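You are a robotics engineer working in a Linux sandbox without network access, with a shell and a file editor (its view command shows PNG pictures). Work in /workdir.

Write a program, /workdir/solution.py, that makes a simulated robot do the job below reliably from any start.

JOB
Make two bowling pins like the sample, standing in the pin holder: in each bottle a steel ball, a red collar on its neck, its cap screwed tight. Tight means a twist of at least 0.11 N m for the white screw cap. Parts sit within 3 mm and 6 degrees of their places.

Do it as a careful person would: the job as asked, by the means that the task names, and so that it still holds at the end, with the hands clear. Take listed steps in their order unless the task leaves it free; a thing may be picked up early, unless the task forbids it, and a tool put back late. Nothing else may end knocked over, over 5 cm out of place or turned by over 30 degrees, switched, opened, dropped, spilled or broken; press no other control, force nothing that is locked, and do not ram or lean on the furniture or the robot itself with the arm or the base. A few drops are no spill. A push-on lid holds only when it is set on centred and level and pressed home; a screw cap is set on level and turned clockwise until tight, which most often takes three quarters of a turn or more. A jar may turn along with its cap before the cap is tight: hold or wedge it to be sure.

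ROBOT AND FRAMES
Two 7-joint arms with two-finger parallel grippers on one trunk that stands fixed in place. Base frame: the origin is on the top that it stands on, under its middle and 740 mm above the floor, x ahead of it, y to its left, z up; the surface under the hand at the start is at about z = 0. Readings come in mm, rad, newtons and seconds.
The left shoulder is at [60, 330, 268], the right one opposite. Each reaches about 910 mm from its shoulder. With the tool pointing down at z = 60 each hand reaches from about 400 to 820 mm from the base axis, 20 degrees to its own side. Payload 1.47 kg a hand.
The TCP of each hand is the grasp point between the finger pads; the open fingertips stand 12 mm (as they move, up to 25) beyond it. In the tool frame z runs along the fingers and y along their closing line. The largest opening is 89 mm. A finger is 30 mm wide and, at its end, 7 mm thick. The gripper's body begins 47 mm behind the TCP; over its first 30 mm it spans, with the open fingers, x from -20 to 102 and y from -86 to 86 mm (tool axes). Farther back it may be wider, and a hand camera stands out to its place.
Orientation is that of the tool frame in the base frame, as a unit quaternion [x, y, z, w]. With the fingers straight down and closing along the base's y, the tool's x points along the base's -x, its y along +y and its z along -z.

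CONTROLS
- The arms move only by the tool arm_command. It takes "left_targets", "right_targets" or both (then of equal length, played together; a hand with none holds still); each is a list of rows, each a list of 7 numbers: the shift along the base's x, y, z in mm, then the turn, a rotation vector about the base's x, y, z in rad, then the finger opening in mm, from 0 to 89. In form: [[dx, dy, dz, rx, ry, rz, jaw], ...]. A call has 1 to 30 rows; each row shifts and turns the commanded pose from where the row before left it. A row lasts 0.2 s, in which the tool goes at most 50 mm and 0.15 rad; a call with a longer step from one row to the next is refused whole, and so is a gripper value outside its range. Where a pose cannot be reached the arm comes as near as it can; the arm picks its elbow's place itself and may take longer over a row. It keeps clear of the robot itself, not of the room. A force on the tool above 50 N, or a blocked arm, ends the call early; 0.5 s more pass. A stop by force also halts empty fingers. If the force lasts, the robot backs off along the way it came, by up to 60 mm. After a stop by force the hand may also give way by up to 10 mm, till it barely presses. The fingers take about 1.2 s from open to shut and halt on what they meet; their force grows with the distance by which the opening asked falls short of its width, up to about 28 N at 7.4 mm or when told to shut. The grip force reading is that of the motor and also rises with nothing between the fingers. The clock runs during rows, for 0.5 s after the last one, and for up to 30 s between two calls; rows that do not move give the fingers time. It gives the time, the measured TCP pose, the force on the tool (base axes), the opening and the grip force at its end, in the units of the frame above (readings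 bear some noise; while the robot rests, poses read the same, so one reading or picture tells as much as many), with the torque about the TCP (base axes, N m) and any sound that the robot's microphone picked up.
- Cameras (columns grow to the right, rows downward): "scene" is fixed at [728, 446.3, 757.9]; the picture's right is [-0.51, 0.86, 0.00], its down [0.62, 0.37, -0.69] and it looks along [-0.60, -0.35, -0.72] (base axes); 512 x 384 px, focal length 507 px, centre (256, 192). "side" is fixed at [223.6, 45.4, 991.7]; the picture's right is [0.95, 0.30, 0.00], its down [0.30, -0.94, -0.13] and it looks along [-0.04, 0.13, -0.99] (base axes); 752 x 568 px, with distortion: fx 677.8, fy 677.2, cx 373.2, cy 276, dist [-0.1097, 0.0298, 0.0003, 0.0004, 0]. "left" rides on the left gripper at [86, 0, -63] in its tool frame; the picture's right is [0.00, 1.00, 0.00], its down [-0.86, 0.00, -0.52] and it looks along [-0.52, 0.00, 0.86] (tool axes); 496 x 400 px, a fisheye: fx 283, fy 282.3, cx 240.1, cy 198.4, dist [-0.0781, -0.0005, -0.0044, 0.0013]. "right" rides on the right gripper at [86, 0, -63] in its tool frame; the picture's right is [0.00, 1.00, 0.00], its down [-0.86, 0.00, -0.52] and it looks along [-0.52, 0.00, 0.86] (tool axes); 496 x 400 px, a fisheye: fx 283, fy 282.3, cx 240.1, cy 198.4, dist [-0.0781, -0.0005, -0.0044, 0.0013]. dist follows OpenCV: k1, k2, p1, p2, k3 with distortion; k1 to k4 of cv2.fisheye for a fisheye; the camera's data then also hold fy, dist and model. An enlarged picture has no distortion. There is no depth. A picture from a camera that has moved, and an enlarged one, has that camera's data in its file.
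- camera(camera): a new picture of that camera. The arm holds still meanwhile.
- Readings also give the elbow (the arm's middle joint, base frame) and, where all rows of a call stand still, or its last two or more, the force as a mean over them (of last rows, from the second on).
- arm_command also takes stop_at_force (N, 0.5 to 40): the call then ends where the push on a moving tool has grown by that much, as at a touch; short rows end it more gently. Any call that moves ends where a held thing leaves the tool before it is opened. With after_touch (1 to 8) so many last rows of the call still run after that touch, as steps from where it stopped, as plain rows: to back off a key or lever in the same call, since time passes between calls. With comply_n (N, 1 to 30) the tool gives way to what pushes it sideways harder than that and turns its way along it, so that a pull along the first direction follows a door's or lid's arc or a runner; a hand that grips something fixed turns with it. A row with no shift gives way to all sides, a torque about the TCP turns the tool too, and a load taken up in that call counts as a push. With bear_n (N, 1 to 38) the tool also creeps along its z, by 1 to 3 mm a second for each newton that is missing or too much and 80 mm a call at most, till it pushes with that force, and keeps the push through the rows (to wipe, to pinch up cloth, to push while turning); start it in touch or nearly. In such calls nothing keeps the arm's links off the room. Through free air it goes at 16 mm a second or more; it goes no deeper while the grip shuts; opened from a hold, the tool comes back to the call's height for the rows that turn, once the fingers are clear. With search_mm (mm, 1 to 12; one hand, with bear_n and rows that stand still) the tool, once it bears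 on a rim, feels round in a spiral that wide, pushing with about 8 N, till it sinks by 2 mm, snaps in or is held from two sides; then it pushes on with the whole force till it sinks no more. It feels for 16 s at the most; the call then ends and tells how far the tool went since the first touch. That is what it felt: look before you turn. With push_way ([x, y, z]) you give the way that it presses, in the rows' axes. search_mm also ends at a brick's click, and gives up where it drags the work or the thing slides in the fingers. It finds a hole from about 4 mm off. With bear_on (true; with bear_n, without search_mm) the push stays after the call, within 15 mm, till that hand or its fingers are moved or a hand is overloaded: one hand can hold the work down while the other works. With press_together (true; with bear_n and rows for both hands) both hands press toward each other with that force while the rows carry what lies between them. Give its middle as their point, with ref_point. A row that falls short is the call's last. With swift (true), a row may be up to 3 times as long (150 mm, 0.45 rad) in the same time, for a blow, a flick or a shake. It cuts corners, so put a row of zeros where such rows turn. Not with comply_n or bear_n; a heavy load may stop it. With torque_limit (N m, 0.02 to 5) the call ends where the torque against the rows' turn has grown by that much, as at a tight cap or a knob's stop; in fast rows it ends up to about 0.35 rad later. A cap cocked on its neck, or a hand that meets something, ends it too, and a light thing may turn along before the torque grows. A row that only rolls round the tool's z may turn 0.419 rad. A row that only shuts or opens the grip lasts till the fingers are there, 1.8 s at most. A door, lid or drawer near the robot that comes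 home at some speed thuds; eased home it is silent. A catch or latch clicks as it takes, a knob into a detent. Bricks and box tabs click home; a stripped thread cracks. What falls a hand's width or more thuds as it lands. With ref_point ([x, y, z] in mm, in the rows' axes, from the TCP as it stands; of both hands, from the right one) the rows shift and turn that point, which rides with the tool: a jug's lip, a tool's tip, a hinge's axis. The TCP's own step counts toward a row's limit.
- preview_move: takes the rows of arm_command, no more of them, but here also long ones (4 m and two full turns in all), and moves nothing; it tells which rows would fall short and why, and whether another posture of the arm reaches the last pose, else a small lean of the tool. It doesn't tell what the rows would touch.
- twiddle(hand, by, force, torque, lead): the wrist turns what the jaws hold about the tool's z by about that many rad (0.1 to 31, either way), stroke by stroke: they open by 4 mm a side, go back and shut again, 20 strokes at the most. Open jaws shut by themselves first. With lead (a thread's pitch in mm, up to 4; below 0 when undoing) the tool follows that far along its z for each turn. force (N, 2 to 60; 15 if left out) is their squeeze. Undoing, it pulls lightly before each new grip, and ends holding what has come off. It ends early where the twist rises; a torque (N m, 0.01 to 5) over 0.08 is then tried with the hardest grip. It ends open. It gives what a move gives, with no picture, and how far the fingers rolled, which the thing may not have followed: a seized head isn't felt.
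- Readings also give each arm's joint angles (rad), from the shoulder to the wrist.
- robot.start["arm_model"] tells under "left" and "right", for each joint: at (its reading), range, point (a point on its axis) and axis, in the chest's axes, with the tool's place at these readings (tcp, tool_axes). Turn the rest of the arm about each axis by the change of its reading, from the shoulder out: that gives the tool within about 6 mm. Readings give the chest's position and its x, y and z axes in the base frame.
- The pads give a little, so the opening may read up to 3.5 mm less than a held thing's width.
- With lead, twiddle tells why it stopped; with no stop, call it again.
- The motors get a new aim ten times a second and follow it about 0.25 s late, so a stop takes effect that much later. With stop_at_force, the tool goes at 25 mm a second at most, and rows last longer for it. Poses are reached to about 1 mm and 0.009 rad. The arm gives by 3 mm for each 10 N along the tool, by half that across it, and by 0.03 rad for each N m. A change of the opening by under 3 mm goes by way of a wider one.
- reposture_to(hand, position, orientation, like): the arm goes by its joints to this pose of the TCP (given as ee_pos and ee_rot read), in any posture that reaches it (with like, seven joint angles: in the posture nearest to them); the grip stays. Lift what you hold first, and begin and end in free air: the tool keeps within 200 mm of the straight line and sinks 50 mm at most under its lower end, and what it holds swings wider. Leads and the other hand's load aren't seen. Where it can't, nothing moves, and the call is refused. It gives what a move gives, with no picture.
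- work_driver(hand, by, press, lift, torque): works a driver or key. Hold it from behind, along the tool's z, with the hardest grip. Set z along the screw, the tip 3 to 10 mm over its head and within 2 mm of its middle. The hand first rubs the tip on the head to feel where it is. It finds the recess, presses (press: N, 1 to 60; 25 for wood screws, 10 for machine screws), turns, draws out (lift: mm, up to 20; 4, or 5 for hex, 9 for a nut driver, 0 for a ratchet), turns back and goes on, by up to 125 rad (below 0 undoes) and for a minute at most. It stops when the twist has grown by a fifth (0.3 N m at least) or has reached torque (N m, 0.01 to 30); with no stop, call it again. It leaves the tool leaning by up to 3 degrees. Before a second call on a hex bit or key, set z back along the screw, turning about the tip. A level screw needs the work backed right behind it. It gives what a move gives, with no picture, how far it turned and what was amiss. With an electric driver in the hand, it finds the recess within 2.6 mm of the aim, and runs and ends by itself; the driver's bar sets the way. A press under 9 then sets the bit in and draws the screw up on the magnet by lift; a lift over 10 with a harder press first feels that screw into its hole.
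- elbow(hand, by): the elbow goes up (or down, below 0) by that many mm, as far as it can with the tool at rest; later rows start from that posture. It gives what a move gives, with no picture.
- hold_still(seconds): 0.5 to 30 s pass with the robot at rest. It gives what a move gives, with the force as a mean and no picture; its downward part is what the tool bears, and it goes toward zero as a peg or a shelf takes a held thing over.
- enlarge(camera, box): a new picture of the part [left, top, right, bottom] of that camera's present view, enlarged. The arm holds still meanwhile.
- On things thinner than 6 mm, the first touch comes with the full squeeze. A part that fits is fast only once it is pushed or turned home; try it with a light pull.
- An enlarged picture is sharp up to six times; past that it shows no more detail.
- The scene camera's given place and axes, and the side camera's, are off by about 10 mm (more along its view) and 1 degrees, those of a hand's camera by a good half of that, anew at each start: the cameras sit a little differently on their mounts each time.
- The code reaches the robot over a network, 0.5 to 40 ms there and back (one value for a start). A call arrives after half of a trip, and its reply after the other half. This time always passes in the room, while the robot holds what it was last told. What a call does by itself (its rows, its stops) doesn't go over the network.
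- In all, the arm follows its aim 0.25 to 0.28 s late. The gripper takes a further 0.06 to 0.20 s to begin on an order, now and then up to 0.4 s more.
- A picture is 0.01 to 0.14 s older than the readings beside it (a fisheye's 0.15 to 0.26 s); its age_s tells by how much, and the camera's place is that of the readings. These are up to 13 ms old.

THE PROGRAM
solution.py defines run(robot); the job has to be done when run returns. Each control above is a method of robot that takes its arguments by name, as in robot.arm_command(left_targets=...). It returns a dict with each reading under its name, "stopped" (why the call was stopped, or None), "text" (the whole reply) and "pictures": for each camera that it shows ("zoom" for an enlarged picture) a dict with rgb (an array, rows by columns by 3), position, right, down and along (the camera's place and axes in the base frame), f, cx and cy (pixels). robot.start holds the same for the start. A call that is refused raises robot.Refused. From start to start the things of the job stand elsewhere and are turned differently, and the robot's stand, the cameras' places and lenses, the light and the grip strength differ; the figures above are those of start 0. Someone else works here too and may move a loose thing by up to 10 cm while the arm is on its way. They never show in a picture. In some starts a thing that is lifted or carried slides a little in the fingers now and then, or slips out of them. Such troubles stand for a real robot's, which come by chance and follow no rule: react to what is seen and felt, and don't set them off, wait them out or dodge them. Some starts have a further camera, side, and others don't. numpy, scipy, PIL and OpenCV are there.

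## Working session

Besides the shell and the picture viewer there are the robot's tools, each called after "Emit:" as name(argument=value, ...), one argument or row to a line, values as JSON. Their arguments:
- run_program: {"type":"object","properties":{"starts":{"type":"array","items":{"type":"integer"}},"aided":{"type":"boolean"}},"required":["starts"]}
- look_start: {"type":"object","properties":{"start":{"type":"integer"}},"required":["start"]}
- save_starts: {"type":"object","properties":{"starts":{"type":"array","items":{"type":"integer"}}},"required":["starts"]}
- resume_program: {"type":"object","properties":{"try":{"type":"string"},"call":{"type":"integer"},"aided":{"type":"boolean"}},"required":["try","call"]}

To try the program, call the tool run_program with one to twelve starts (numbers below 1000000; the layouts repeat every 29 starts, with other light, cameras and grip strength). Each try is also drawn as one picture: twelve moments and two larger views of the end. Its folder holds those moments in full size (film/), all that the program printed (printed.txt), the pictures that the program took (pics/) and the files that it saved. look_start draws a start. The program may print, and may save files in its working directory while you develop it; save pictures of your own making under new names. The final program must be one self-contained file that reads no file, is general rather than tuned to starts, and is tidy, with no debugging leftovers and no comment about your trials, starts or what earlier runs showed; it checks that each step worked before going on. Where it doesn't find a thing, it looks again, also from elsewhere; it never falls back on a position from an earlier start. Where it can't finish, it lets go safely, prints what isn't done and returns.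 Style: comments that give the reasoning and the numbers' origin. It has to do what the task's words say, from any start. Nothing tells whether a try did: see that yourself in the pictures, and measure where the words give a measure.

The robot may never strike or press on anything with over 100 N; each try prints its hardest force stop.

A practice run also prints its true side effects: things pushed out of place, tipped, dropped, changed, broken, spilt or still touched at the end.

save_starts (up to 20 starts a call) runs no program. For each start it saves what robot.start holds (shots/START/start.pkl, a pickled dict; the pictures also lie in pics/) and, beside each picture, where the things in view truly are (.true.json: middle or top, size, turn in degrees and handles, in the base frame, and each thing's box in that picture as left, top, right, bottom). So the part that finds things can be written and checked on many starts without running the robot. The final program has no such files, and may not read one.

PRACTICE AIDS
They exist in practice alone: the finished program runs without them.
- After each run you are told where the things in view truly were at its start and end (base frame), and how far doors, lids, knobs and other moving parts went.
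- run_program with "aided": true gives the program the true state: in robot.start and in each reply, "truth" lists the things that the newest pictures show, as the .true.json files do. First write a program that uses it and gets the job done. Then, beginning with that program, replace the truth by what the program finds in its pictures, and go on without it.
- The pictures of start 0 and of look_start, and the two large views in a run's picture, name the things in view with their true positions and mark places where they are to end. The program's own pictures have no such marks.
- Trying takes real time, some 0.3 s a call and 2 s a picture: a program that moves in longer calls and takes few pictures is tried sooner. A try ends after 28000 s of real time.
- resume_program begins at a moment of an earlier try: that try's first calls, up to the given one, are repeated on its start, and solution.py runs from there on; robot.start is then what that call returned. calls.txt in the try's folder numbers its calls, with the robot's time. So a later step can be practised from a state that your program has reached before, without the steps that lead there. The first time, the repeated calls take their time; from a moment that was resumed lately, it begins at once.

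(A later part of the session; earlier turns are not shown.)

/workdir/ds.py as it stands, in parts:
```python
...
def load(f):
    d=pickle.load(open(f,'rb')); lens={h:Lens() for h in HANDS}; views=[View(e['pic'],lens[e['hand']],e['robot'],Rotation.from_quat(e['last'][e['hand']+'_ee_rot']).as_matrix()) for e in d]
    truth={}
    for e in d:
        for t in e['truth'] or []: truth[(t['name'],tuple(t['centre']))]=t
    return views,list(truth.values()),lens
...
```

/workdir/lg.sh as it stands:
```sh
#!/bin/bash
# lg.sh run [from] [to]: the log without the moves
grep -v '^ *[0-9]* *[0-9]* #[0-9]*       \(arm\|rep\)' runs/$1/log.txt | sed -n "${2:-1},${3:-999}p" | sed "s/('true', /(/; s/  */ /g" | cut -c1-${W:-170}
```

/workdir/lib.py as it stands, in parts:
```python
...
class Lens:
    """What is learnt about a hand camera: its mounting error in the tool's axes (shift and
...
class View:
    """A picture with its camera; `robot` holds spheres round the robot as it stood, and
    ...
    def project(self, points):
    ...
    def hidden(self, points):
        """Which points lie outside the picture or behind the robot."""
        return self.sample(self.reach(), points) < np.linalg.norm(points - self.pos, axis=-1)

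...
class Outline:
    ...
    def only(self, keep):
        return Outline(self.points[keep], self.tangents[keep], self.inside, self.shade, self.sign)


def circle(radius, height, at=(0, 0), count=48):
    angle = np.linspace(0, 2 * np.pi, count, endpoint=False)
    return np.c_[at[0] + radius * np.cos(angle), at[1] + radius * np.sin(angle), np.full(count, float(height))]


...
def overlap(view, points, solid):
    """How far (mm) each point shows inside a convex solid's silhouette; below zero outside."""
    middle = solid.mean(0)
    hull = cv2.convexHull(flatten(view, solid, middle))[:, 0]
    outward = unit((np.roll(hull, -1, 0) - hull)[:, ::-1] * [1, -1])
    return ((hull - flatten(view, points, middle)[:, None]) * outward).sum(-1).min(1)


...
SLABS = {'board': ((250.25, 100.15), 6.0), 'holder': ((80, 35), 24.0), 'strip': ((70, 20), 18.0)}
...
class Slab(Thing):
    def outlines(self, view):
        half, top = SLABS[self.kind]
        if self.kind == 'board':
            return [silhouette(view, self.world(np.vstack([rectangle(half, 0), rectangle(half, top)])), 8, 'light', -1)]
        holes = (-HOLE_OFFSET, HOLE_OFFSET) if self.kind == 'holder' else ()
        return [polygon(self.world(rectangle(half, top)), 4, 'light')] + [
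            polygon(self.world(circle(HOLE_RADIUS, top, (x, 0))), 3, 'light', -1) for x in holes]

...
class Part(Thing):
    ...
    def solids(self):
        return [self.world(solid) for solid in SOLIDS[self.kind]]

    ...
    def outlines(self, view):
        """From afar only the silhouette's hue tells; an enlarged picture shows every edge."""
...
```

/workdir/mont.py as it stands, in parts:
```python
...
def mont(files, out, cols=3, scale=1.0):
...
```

```bash
cd /workdir && ./lg.sh 026_start12 1 200 | grep -v 'advance\|SETBACK in adv' | sed -n 28,95p; ./lg.sh 026_start12 | tail -n 12
```

```text
 301 180 #116 fit_in left pin1:1
 312 185 #119 fit aim<fit_in v19 ball 0.85/61 [217.8 349.9 165.6] moved [ 0.1 -2.6 2.2] tilt 0.1 ([218.0, 352.0, 164.0], 0)
 313 185 #119 fit locate<aim v19 bottle 0.91/396 [218. 352.7 68. ] moved [-0.1 -0. 0. ] tilt 0.0 ([219.0, 353.0, 68.0], 0)
 327 195 #128 is_home pin1:1 ball left
 334 199 #130 fit locate<holds_ball v20 bottle 0.99/79 [221.5 352.3 68. ] moved [ 3.5 -0.4 0. ] tilt 0.0 ([220.0, 354.0, 68.0], 0)
 337 199 #130 take left lean -45 open 56 cost 1.8 ('collar', [113.0, 406.0, 5.0])
 350 209 #134 fit measure<take v21 collar 0.74/104 [112.1 404.9 5. ] moved [-0.6 -1.5 0. ] tilt 0.0 ([113.0, 407.0, 5.0], 0)
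 360 217 #140 SETBACK in take the left hand fell short: out of reach
 360 217 #140 back_off
 375 226 #144 survey 0.45
 410 240 #155 REFUSED reposture_to it found no way there; nothing moved [-1.3 -0.9 0.5 2.5 0.2 1.3 1.1] from [-2.5 0.1 1.9 1.9 -0. 1.3 2.5]
 411 240 #156 REFUSED reposture_to it found no way there; nothing moved [-1.9 -0.4 1.2 2.2 0.1 1.3 1.8] from [-2.5 0.1 1.9 1.9 -0. 1.3 2.5]
 450 252 #166 found [('cap', [380.0, 386.0, 10.0], 0), ('cap', [326.0, 238.0, 16.0], 0), ('col', [31.0, 463.0, 5.0], 0)] [2, 2] [219.1 309.3 0. ]
 450 252 #166 set_aside left
 482 270 #173 take right lean 0 open 56 cost 0.0 ('collar', [318.0, 129.0, 11.0])
 500 282 #177 fit measure<take v30 collar 0.94/108 [318.8 129.1 11. ] moved [ 0.6 -0.3 0. ] tilt 0.0 ([320.0, 130.0, 11.0], 0)
 516 292 #184 fit_in right pin-1:2
 523 294 #186 fit aim<fit_in v31 collar 0.89/198 [221.4 266.8 163.3] moved [ 2.3 -0. 2.1] tilt 1.1 ([220.0, 267.0, 161.0], 0)
 523 294 #186 fit locate<aim v31 bottle 0.91/350 [217.9 266.3 68. ] moved [-1.3 -0. 0. ] tilt 0.0 ([219.0, 268.0, 68.0], 0)
 547 303 #193 fit aim<fit_in v32 collar 0.91/198 [217.9 267.7 160.2] moved [ 0.3 0.5 -0.1] tilt 0.1 ([217.0, 268.0, 158.0], 1)
 547 303 #193 fit locate<aim v32 bottle 0.89/352 [217.7 266.9 68. ] moved [-0.2 0.6 0. ] tilt 0.0 ([218.0, 268.0, 68.0], 0)
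 581 318 #206 fit aim<fit_in v33 collar 0.90/198 [215.9 267. 157.7] moved [-0.3 -0.3 0.1] tilt 0.4 ([215.0, 267.0, 156.0], 1)
 581 318 #206 fit locate<aim v33 bottle 0.89/352 [217.7 266.9 68. ] moved [-0. -0. 0.] tilt 0.0 ([219.0, 268.0, 68.0], 0)
 615 333 #219 fit aim<fit_in v34 collar 0.89/198 [217.3 266. 154.8] moved [ 0.1 0.3 -0.2] tilt 0.4 ([216.0, 266.0, 153.0], 1)
 615 333 #219 fit locate<aim v34 bottle 0.90/334 [217.9 267.1 68. ] moved [0.2 0.2 0. ] tilt 0.0 ([219.0, 268.0, 68.0], 0)
 652 351 #233 is_home pin-1:2 collar right
 655 351 #234 fit inspect<is_home v35 collar 0.07/165 [216.7 267.4 130.8] moved [-1.2 0.3 1.8] tilt 9.1 ([218.0, 268.0, 101.0], 0)
 655 351 #234 fit inspect<is_home v35 collar 1.00/124 [218.9 267. 104.9] moved [ 1. -0.1 3.9] tilt 0.5 ([218.0, 268.0, 101.0], 0)
 655 351 #234 back_off
 661 356 #236 survey -0.45
 736 395 #256 found [('cap', [379.0, 386.0, 10.0], 0), ('cap', [325.0, 238.0, 16.0], 0), ('col', [31.0, 464.0, 5.0], 0)] [2, 2] [219. 309.6 0. ]
 736 395 #256 is_home pin-1:2 collar
 746 403 #259 fit inspect<is_home v44 collar 0.12/199 [217. 264. 127.9] moved [-2.1 -2.6 -1.1] tilt 18.8 ([218.0, 268.0, 101.0], 0)
 746 403 #259 fit inspect<is_home v44 collar 0.98/124 [219.5 267.5 105.7] moved [0.3 0.9 4.7] tilt 0.3 ([218.0, 268.0, 101.0], 0)
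 748 403 #259 take right lean 0 open 56 cost 0.0 ('collar', [219.0, 267.0, 106.0])
 762 415 #264 fit measure<take v45 collar 0.95/58 [216.9 265.6 105.7] moved [-2.5 -1.9 0. ] tilt 0.3 ([218.0, 268.0, 101.0], 0)
 777 426 #270 fit_in right pin-1:2
 781 428 #271 LOST stopped (right hand): the held thing left the tool; the commanded pose is now the measured one angles: [1.274, 0.545, 0.045, 1.424, -0.023, 1.182, 2.36
right_elbow: [115.7, -141.3, 493.5]
chest position: [-0.1, 0.1, 268.0]
chest axes: [[1.0, 0.0, 0.0], [0.0, 1.0, 0.0], [0.0, 0.0, 1.0]]
heard: thud
stopped (right hand): the held thing left the tool; the commanded pose is now the measured one
 781 428 #271 SETBACK in fit_in the collar slipped out of the right hand
 781 428 #271 back_off
 784 430 #272 survey 0.0
 842 456 #290 found [('cap', [379.0, 386.0, 10.0], 0), ('cap', [326.0, 238.0, 16.0], 0), ('col', [32.0, 464.0, 5.0], 0), ('col', [121.0, 216.0, 5.0], 0)] [2, 2] [219. 309
 844 456 #290 take right lean -15 open 56 cost 0.3 ('collar', [121.0, 216.0, 5.0])
 863 473 #294 fit measure<take v54 collar 0.90/108 [120.6 217.3 5. ] moved [-0.2 1.2 0. ] tilt 0.0 ([121.0, 217.0, 5.0], 180)
 868 478 #296 SETBACK in take the fingers met something on their way to the collar
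 868 478 #296 back_off
 878 488 #300 survey 0.45
 934 515 #319 found [('cap', [379.0, 386.0, 10.0], 0), ('cap', [325.0, 238.0, 16.0], 0), ('col', [31.0, 464.0, 5.0], 0), ('col', [120.0, 216.0, 5.0], 0)] [2, 2] [218.7 30
 940 515 #319 take left lean 30 open 56 cost 1.6 ('collar', [31.0, 464.0, 5.0])
 956 528 #322 fit measure<take v63 collar 0.96/98 [ 32.2 461.2 5. ] moved [ 1. -2.8 0. ] tilt 0.0 ([31.0, 464.0, 5.0], 0)
 972 540 #330 fit_in left pin1:2
 981 543 #332 fit aim<fit_in v64 collar 0.95/147 [222.9 350.6 163.3] moved [ 4.7 -2.2 2. ] tilt 0.4 ([221.0, 353.0, 161.0], 0)
 982 543 #332 fit locate<aim v64 bottle 0.83/371 [218.1 351.7 68. ] moved [-0.5 -1. 0. ] tilt 0.0 ([220.0, 354.0, 68.0], 0)
1013 558 #345 fit aim<fit_in v65 collar 0.91/151 [217.9 351. 161.8] moved [ 0.4 0.6 -0. ] tilt 1.7 ([216.0, 353.0, 160.0], 1)
1013 558 #345 fit locate<aim v65 bottle 0.90/377 [219.1 352.1 68. ] moved [1. 0.4 0. ] tilt 0.0 ([220.0, 354.0, 68.0], 0)
1043 572 #358 fit aim<fit_in v66 collar 0.91/149 [217.1 351. 159.9] moved [-0.1 -0.2 -0.3] tilt 0.1 ([215.0, 353.0, 158.0], 1)
1043 572 #358 fit locate<aim v66 bottle 0.85/381 [218.6 351.9 68. ] moved [-0.5 -0.2 0. ] tilt 0.0 ([220.0, 354.0, 68.0], 0)
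1074 587 #371 fit aim<fit_in v67 collar 0.87/148 [217.6 351.7 157.9] moved [-0.3 0. 0.2] tilt 0.3 ([216.0, 354.0, 156.0], 1)
1074 587 #371 fit locate<aim v67 bottle 0.85/365 [218.5 351.8 68. ] moved [-0.1 -0.1 0. ] tilt 0.0 ([220.0, 354.0, 68.0], 0)
1097 597 #379 fit aim<fit_in v68 collar 0.87/146 [220.3 351.4 156.2] moved [ 0. -0.2 0.3] tilt 0.5 ([219.0, 353.0, 154.0], 1)
1097 597 #379 fit locate<aim v68 bottle 0.77/355 [218.1 351.9 68. ] moved [-0.5 0.1 0. ] tilt 0.0 ([220.0, 354.0, 68.0], 0)
1127 612 #392 fit aim<fit_in v69 collar 0.84/147 [216. 352.5 154.5] moved [ 0.2 0.1 -0.3] tilt 0.5 ([214.0, 354.0, 153.0], 1)
1127 612 #392 fit locate<aim v69 bottle 0.76/357 [218.5 351.7 68. ] moved [ 0.5 -0.2 0. ] tilt 0.0 ([220.0, 354.0, 68.0], 0)
1676 889 #536 take left lean 0 open 51 cost 0.0 ('cap', [320.0, 279.0, 16.0])
1682 893 #539 fit measure<take v101 cap 0.97/70 [320.3 278.1 15.5] moved [ 0.8 -1.1 0. ] tilt 0.0 ([320.0, 280.0, 16.0], 0)
1698 902 #545 set_aside left
1726 916 #552 take left lean 0 open 51 cost 0.0 ('cap', [320.0, 279.0, 16.0])
1732 919 #555 fit measure<take v102 cap 1.00/70 [320.2 277.9 15.5] moved [ 0.5 -0.9 0. ] tilt 0.0 ([320.0, 280.0, 16.0], 0)
1749 931 #563 set_aside left
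1769 943 #570 SETBACK in advance no hand can get at the bottle
1769 943 #570 back_off
1778 951 #572 survey -0.45
1841 985 #591 found [('bot', [317.0, 159.0, 26.0], 90), ('cap', [379.0, 386.0, 10.0], 0), ('cap', [318.0, 278.0, 16.0], 0), ('col', [121.0, 216.0, 5.0], 0)] [2, 0] [216.7
1841 985 #591 back_off
1848 995 #592 END
```

```bash
cd /workdir && awk '$3>="#186" && length($3)==4 && $3<="#233"' runs/026_start12/log.txt | grep -A1 'bear_n' | cut -c1-130 | head -24; echo; grep -A40 '#392    fit locate' runs/026_start12/log.txt | tail -32 | cut -c1-230; ./lg.sh 026_start0 | grep -A3 'did not get hold' | tail -1
```

```text
 535  300 #190       arm r 8 {'bear_n': 4.0} [216.5, 267.9, 150.5] F [0.26, -0.05, 3.1] Tz 0.0 0.01 w 35.3 q7 0.791  
 541  302 #191       arm r 8 {'bear_n': 4.0} [216.4, 267.9, 150.5] F [0.27, -0.45, 3.91] Tz 0.0 -0.02 w 35.3 q7 0.791  
 544  303 #192       arm r 4  [215.9, 267.5, 179.8] F [-0.6, 0.1, -0.2] Tz 0.0 0.01 w 35.3 q7 0.792  
--
 569  314 #203       arm r 8 {'bear_n': 4.0} [215.8, 267.5, 150.5] F [-0.02, -0.28, 3.17] Tz -0.02 0.03 w 35.3 q7 0.794  
 575  317 #204       arm r 8 {'bear_n': 4.0} [215.8, 267.5, 150.5] F [0.15, -0.37, 4.12] Tz 0.0 -0.02 w 35.3 q7 0.794  
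 578  318 #205       arm r 4  [214.3, 267.1, 177.2] F [-0.3, -0.3, 0.0] Tz -0.01 0.03 w 35.3 q7 0.792  
--
 603  329 #216       arm r 8 {'bear_n': 4.0} [215.7, 266.9, 150.4] F [0.09, 0.14, 3.12] Tz 0.0 -0.01 w 35.3 q7 0.798  
 608  331 #217       arm r 8 {'bear_n': 4.0} [215.7, 266.9, 150.4] F [0.03, 0.06, 4.14] Tz -0.03 -0.03 w 35.3 q7 0.798  
 612  333 #218       arm r 4  [215.4, 265.8, 174.5] F [-1.0, -1.0, 0.4] Tz 0.05 0.03 w 35.3 q7 0.799  
--
 635  343 #228       arm r 8 {'bear_n': 4.0} [216.3, 267.0, 136.2] F [0.17, 0.05, 0.01] Tz -0.01 -0.01 w 35.3 q7 0.794  
 641  345 #229       arm r 8 {'bear_n': 4.0} [217.6, 267.7, 122.7] F [0.07, -0.2, 0.76] Tz 0.01 0.01 w 35.3 q7 0.794  
 647  347 #230       arm r 8 {'bear_n': 4.0} [217.1, 267.2, 122.8] F [0.49, 0.06, 3.95] Tz -0.02 0.01 w 35.3 q7 0.794  
 649  348 #231       arm r 1  [217.0, 267.0, 120.4] F [0.26, 0.0, 0.59] Tz 0.0 0.0 w 49.7 q7 0.794  

1145  622 #401       arm l 2  [220.0, 354.4, 157.1] F [0.1, 0.5, -0.6] Tz 0.0 0.02 w 35.7 q7 -0.059  
1149  624 #402       arm l 8 {'bear_n': 4.0} [220.2, 354.3, 146.8] F [0.19, 0.01, -0.14] Tz -0.02 0.03 w 35.7 q7 -0.058  
1156  626 #403       arm l 8 {'bear_n': 4.0} [220.1, 354.0, 137.0] F [0.16, 0.03, -0.1] Tz 0.0 -0.02 w 35.7 q7 -0.056  
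1161  628 #404       arm l 8 {'bear_n': 4.0} [219.7, 354.2, 127.3] F [0.24, 0.1, -0.12] Tz 0.01 0.01 w 35.7 q7 -0.054  
1167  630 #405       arm l 8 {'bear_n': 4.0} [220.5, 353.7, 126.9] F [0.07, 0.79, 3.83] Tz 0.0 -0.03 w 35.7 q7 -0.051  
1169  631 #406       arm l 1  [219.4, 353.9, 125.5] F [-0.04, 0.18, 0.95] Tz -0.01 0.03 w 49.9 q7 -0.059  
1171  633 #407       arm l 5  [240.0, 352.9, 161.2] F [-0.4, -0.8, 0.4] Tz -0.04 -0.03 w 49.9 q7 -0.059  
1173  634 #408       arm l 3  [253.9, 354.1, 200.9] F [-0.7, -0.3, -0.1] Tz 0.01 0.01 w 49.9 q7 -0.061  
1173  634 #408 is_home pin1:2 collar left
1175  634 #409    fit inspect<is_home v70 collar 0.11/184 [218.8 351.7 129.9] moved [ 0.3 -0.   0.9] tilt 2.2 ('true', [219.0, 354.0, 101.0], 0)
1176  634 #409    fit inspect<is_home v70 collar 1.00/125 [221.3 351.6 104. ] moved [ 2.8 -0.1  3. ] tilt 0.4 ('true', [219.0, 354.0, 101.0], 0)
1176  634 #409 SETBACK in advance the collar does not sit in its place
1176  634 #409 back_off
1181  638 #410       rep l 0  [423.7, 636.4, 286.3] F [0.1, 0.1, 0.4] Tz -0.03 -0.03 w 49.9 q7 -0.044  
1181  638 #410 survey -0.45
1185  641 #411       rep r 0  [331.4, 118.7, 280.5] F [0.4, -0.3, -0.6] Tz 0.0 0.0 w 55.5 q7 1.368  
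1192  644 #413       rep r 0  [249.8, 150.1, 290.3] F [-0.7, 0.5, -0.3] Tz -0.01 0.0 w 55.5 q7 0.08  
1198  647 #415       rep r 0  [229.5, -19.8, 290.0] F [-0.5, -0.1, 0.2] Tz 0.01 -0.02 w 55.5 q7 -1.634  
1208  653 #417       rep r 0  [290.7, 39.9, 299.9] F [-0.6, -0.5, 0.2] Tz 0.03 -0.04 w 55.5 q7 2.592  
1215  656 #419       rep r 0  [417.1, -384.2, 330.4] F [-0.2, 0.0, -0.1] Tz -0.01 -0.02 w 55.5 q7 2.585  
1218  658 #420       rep l 0  [259.4, 520.1, 290.3] F [-1.1, 0.8, -0.9] Tz 0.01 -0.01 w 49.9 q7 0.091  
1224  661 #422       rep l 0  [340.5, 469.9, 280.2] F [1.0, -0.3, 0.2] Tz 0.01 0.02 w 49.9 q7 -0.806  
1229  662 #424       rep l 0  [384.4, 272.2, 380.2] F [0.4, -0.5, -1.0] Tz 0.02 0.01 w 49.9 q7 -0.801  
1231  664 #425       rep l 0  [309.5, 379.7, 289.7] F [0.5, 0.1, 0.3] Tz 0.0 0.02 w 49.9 q7 -1.955  
1240  671 #427       rep l 0  [385.1, 272.6, 380.1] F [-0.4, 0.4, 0.2] Tz 0.01 0.01 w 49.9 q7 2.539  
1242  672 #428       rep l 0  [320.0, 250.0, 289.8] F [0.4, 0.0, 0.6] Tz 0.0 0.01 w 49.9 q7 2.55  
1251  672 #429  found [('cap', [379.0, 386.0, 10.0], 0), ('cap', [326.0, 238.0, 16.0], 0), ('col', [121.0, 216.0, 5.0], 0)] [2, 2] [219.2 309.7   0. ]
1251  672 #429 advance pin1:2
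1251  672 #429 is_home pin1:2 collar
1260  681 #430       rep l 0  [305.0, 157.6, 229.8] F [0.5, -0.7, 0.4] Tz 0.02 0.0 w 49.9 q7 1.354  
1263  683 #431       rep l 0  [219.1, 352.4, 202.2] F [-0.4, 0.4, -0.5] Tz 0.01 0.01 w 49.9 q7 1.264  
1266  683 #432    fit inspect<is_home v79 collar 0.13/171 [218.1 351.7 122.4] moved [-1.  -1.  -6.6] tilt 2.9 ('true', [219.0, 354.0, 101.0], 0)
 670 377 #224 found [('cap', [347.0, -56.0, 16.0], 0), ('cap', [297.0, 41.0, 16.0], 0), ('col', [477.0, 211.0, 5.0], 0), ('col', [400.0, 258.0, 11.0], 0)] [2, 2] [269.5 1
```

```bash
cd /workdir && cat > vz.py <<'EOF'
from ds import *; import mont
def getview(run,n):
    d=pickle.load(open(f'/workdir/runs/{run}/views/{n:03d}.pkl','rb')); L=Lens(); L.fix,L.wood=d['fix'],d['wood']
    v=View(d['pic'],L,d['robot'],d['tool'][1]); v.d=d; return v
def thing(d):
    t=(Slab if d['kind'] in SLABS else Part)(d['kind'],d['pos'],d['axes']); t.behind=[thing(b) for b in d['behind']]; return t
def fits(run): return pickle.load(open(f'/workdir/runs/{run}/fits.pkl','rb'))
def draw(v,things,img=None):
    img=np.ascontiguousarray(v.rgb[...,::-1]).copy() if img is None else img
    for t in things:
        for o in t.outlines(v):
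            for s in (s for c in t.behind for s in c.solids()): o=o.only((overlap(v,o.points,s)<-1.5)|(o.points[:,2]>s[:,2].max()+1))
            if not len(o.points): continue
            hid=v.hidden(o.points)
            for p,h in zip(v.project(o.points),hid): cv2.circle(img,tuple(int(round(x)) for x in p),1,(255,0,0) if h else (0,255,0),-1)
    return img
if __name__=='__main__':
    ims=[]
    for a in sys.argv[2:]:
        run,ns=a.split(':')
        for n in map(int,ns.split(',')):
            v=getview(run,n); F=[f for f in fits(run) if f['n']==n]
            if len({f['after']['kind'] for f in F})<len(F): F=[max(F,key=lambda f:f['result'][0])]
            ims.append(draw(v,[thing(f['after']) for f in F]))
    print([i.shape for i in ims]); mont.mont(ims,'/workdir/v/m.png',int(sys.argv[1]))
EOF
python3 vz.py 3 026_start8:10,11,16,22,23,17
```

```text
[(496, 496, 3), (496, 496, 3), (496, 496, 3), (496, 496, 3), (496, 496, 3), (496, 496, 3)]
```

View /workdir/v/m.png

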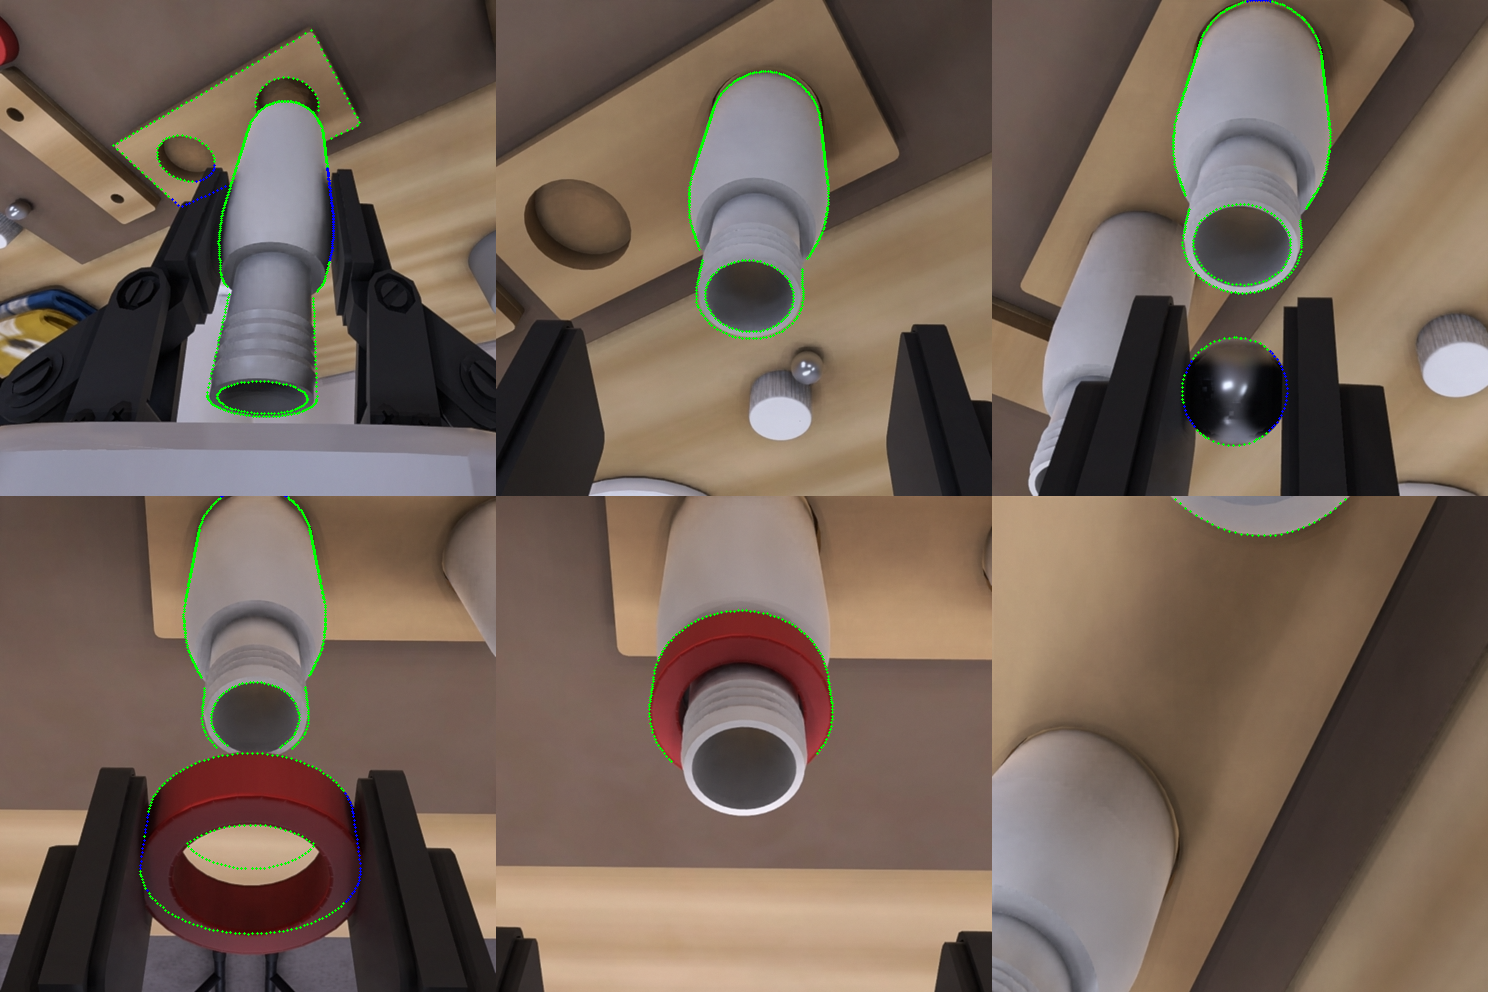

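```bash
cd /workdir && head -c 1500 runs/026_start0/calls.txt; grep -n '^47\b\|^ *47[ :.]' runs/026_start0/calls.txt | cut -c1-600; grep -h 'would meet\|REFUSED\|out of reach' runs/026_*/log.txt | sed 's/F \[.*q7//' | cut -c1-260; grep -A9 '#143 take' runs/026_start8/log.txt | cut -c1-140; grep -B3 -A3 'heard' runs/026_start12/log.txt | tail -42 | cut -c1-170
```

```text
1 3.0 s reposture_to
2 5.2 s reposture_to
3 5.5 s camera
4 8.9 s reposture_to
5 9.2 s camera
6 11.8 s reposture_to
7 12.1 s camera
8 15.1 s reposture_to
9 15.4 s camera
10 18.2 s reposture_to
11 21.2 s reposture_to
12 21.5 s camera
13 23.5 s reposture_to
14 23.8 s camera
15 26.1 s reposture_to
16 28.2 s reposture_to
17 28.5 s camera
18 30.6 s reposture_to
19 30.9 s camera
20 48.2 s reposture_to
21 50.3 s arm_command
22 52.8 s reposture_to
23 53.1 s camera
24 54.2 s arm_command
25 58.0 s arm_command
26 58.9 s arm_command
27 60.8 s arm_command
28 62.1 s arm_command
29 63.5 s arm_command
30 64.8 s reposture_to
31 65.1 s enlarge
32 66.5 s arm_command
33 67.5 s arm_command
34 68.4 s arm_command
35 69.3 s arm_command
36 71.5 s arm_command
37 73.6 s arm_command
38 74.8 s arm_command
39 76.3 s arm_command
40 77.4 s arm_command
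41 77.8 s enlarge
42 81.5 s reposture_to
43 82.4 s arm_command
44 83.8 s reposture_to
45 84.1 s camera
46 85.2 s arm_command
47 88.9 s arm_command
48 89.8 s reposture_to
49 93.3 s arm_command
50 94.4 s reposture_to
51 97.6 s reposture_to
52 98.4 s reposture_to
53 101.0 s reposture_to
54 101.3 s camera
55 104.3 s reposture_to
56 104.6 s camera
57 107.4 s reposture_to
58 107.7 s camera
59 110.4 s reposture_to
60 110.7 s camera
61 113.7 s reposture_to
62 116.4 s reposture_to
63 116.7 s camera
64 118.2 s reposture_to
65 119.5 s reposture_to
66 119.8 s camera
67 123.4 s reposture_to
68 123.8 s camera
69 125.8 s reposture_to
70 126.1 s camera
71 136.3 s reposture_to
47:47 88.9 s arm_command
 160   89 #47       arm r 17 {'stop_at_force': 6.0} [165.4, 270.0, 80.8]  2.641  ["right hand out of reach, approached as far as the arm can: row 16 (row 16: the arm would meet the robot's body; short by 4.0 mm and 0.0 rad)"]
 254  147 #76       arm r 17 {'stop_at_force': 6.0} [171.7, 277.3, 92.0]  0.876  ["right hand out of reach, approached as far as the arm can: row 13 (row 13: the arm would meet the robot's body; short by 4.0 mm and 0.0 rad)"]
 360  217 #140       arm l 4  [116.6, 412.9, 36.6]  2.496  ["left hand out of reach, approached as far as the arm can: row 2 (row 2: the arm would meet the robot's body; short by 8.0 mm and 0.0 rad)"]
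 360  217 #140 SETBACK in take the left hand fell short: out of reach
 360  217 #140 SETBACK in advance the left hand fell short: out of reach
 362  218 #141       arm l 13 {'stop_at_force': 15} [116.8, 412.9, 36.5]  2.496  ["left hand out of reach, approached as far as the arm can: row 1 (row 1: the arm would meet the robot's body; short by 4.0 mm and 0.0 rad)"]
 410  240 #155    REFUSED reposture_to it found no way there; nothing moved [-1.3 -0.9  0.5  2.5  0.2  1.3  1.1] from [-2.5  0.1  1.9  1.9 -0.   1.3  2.5]
 411  240 #156    REFUSED reposture_to it found no way there; nothing moved [-1.9 -0.4  1.2  2.2  0.1  1.3  1.8] from [-2.5  0.1  1.9  1.9 -0.   1.3  2.5]
 868  478 #296       arm r 12 {'stop_at_force': 6.0} [124.4, 218.4, 42.0]  -1.974  ["right hand out of reach, approached as far as the arm can: row 10 (row 10: the arm would meet the robot's body; short by 4.0 mm and 0.0 rad)"]
 181  105 #60    REFUSED reposture_to it found no way there; nothing moved [-0.5  0.8  0.9  2.  -0.   1.8 -2.6] from [0.4 0.3 0.  1.7 0.1 1.4 0.5]
 356  212 #143 take left lean 0 open 56 cost 0.0  ('collar', [446.0, 132.0, 5.0])
 359  215 #144       arm l 1  [369.6, 203.4, 201.5] F [-0.19, -0.14, 0.11] Tz 0.01 0.0 w 55.5 q7 -2.552  
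 361  216 #145       rep l 0  [446.5, 131.6, 110.6] F [-0.1, -0.1, -0.3] Tz -0.02 0.0 w 55.5 q7 -2.677  
 363  216 #146    fit measure<take v21 collar 0.89/106 [447.6 132.8   5. ] moved [1.1 1.3 0. ] tilt 0.0 ('true', [447.0, 133.0, 5.0], 0)
 365  218 #147       arm l 3  [447.1, 133.2, 77.4] F [-0.3, 0.0, -0.4] Tz 0.02 -0.01 w 55.5 q7 -2.677  
 368  221 #148       arm l 12 {'stop_at_force': 6.0} [447.2, 132.7, 27.1] F [-0.9, -0.9, -0.7] Tz 0.01 0.01 w 55.5 q7 -2.684  
 370  222 #149       arm l 1  [447.6, 133.5, 27.3] F [-0.01, -0.01, -0.01] Tz 0.03 0.01 w 35.6 q7 -2.695  
 373  223 #150       arm l 4  [447.5, 131.6, 51.7] F [-0.4, 0.1, -1.6] Tz 0.03 -0.01 w 35.6 q7 -2.684  
 375  225 #151       arm l 4  [447.4, 134.3, 126.9] F [-0.1, 1.0, -0.4] Tz 0.04 -0.01 w 35.6 q7 -2.679  
 375  225 #151 fit_in left pin-1:2
 253  148 #98       arm l 2  [226.5, 271.4, 153.6] F [0.6, -0.2, -0.5] Tz 0.03 -0.02 w 16.1 q7 -2.826  
 255  149 #99       arm l 2  [226.8, 271.3, 152.1] F [0.3, 0.2, 2.0] Tz -0.02 -0.01 w 16.1 q7 -2.827  
 257  150 #100       arm l 2  [226.6, 271.5, 151.9] F [0.5, -0.3, 5.4] Tz -0.03 0.0 w 16.1 q7 -2.829  
 260  152 #101       arm l 1  [226.6, 271.5, 152.1] F [0.0, -0.09, 0.32] Tz -0.03 0.04 w 30.4 q7 -2.827  ['heard: thud']
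 262  153 #102       arm l 5  [247.0, 284.1, 178.1] F [-0.3, -0.8, -0.5] Tz 0.0 -0.01 w 30.4 q7 -2.826  
 263  154 #103       arm l 3  [262.2, 292.2, 220.0] F [0.6, 0.4, -0.3] Tz 0.03 -0.01 w 30.4 q7 -2.805  
 263  154 #103 is_home pin-1:1 ball left
--
 319  189 #123       arm l 2  [218.7, 353.1, 155.3] F [-0.6, -0.3, -0.6] Tz 0.02 0.0 w 16.3 q7 -0.22  
 321  190 #124       arm l 2  [218.9, 353.9, 156.3] F [-0.3, -0.1, 0.5] Tz -0.01 0.01 w 16.3 q7 -0.223  
 322  191 #125       arm l 2  [218.8, 353.8, 153.1] F [-0.6, -0.9, 0.1] Tz 0.05 0.01 w 16.3 q7 -0.223  
 324  192 #126       arm l 1  [218.8, 353.8, 153.0] F [0.19, 0.14, 0.03] Tz -0.01 0.01 w 30.3 q7 -0.23  ['heard: thud']
 326  194 #127       arm l 5  [222.3, 345.7, 190.7] F [0.0, -0.4, 0.6] Tz 0.02 -0.04 w 30.3 q7 -0.206  
 327  195 #128       arm l 3  [226.5, 339.9, 236.8] F [-0.2, -1.2, 0.6] Tz 0.0 0.02 w 30.3 q7 -0.202  
 327  195 #128 is_home pin1:1 ball left
--
right_elbow: [115.7, -141.3, 493.5]
chest position: [-0.1, 0.1, 268.0]
chest axes: [[1.0, 0.0, 0.0], [0.0, 1.0, 0.0], [0.0, 0.0, 1.0]]
heard: thud
stopped (right hand): the held thing left the tool; the commanded pose is now the measured one
 781  428 #271 SETBACK in fit_in the collar slipped out of the right hand
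 781  428 #271 SETBACK in advance the collar slipped out of the right hand
```

```bash
cd /workdir; ls; wc -l src/*.py; ls runs | tail -8
```

```text
__pycache__
build.py
calib.pkl
dev.py
devpatch.py
domes.pkl
dry.py
ds.py
dv.py
fake.py
k0.py
kin.py
lg.sh
lib.py
mont.py
pics
pr.sh
runs
shots
show.py
solution.py
src
start0
t1.py
t10.py
t11.py
t12.py
t2.py
t3.py
t4.py
t5.py
t6.py
t7.py
t8.py
t9.py
v
vz.py
   52 src/a_head.py
  300 src/b_arm.py
  251 src/c_camera.py
  354 src/d_find.py
  148 src/e_rig.py
  200 src/f_plan.py
  346 src/g_job.py
 1651 total
025_start27
025_start28
025_start6
025_start8
026_start0
026_start12
026_start3
026_start8
```

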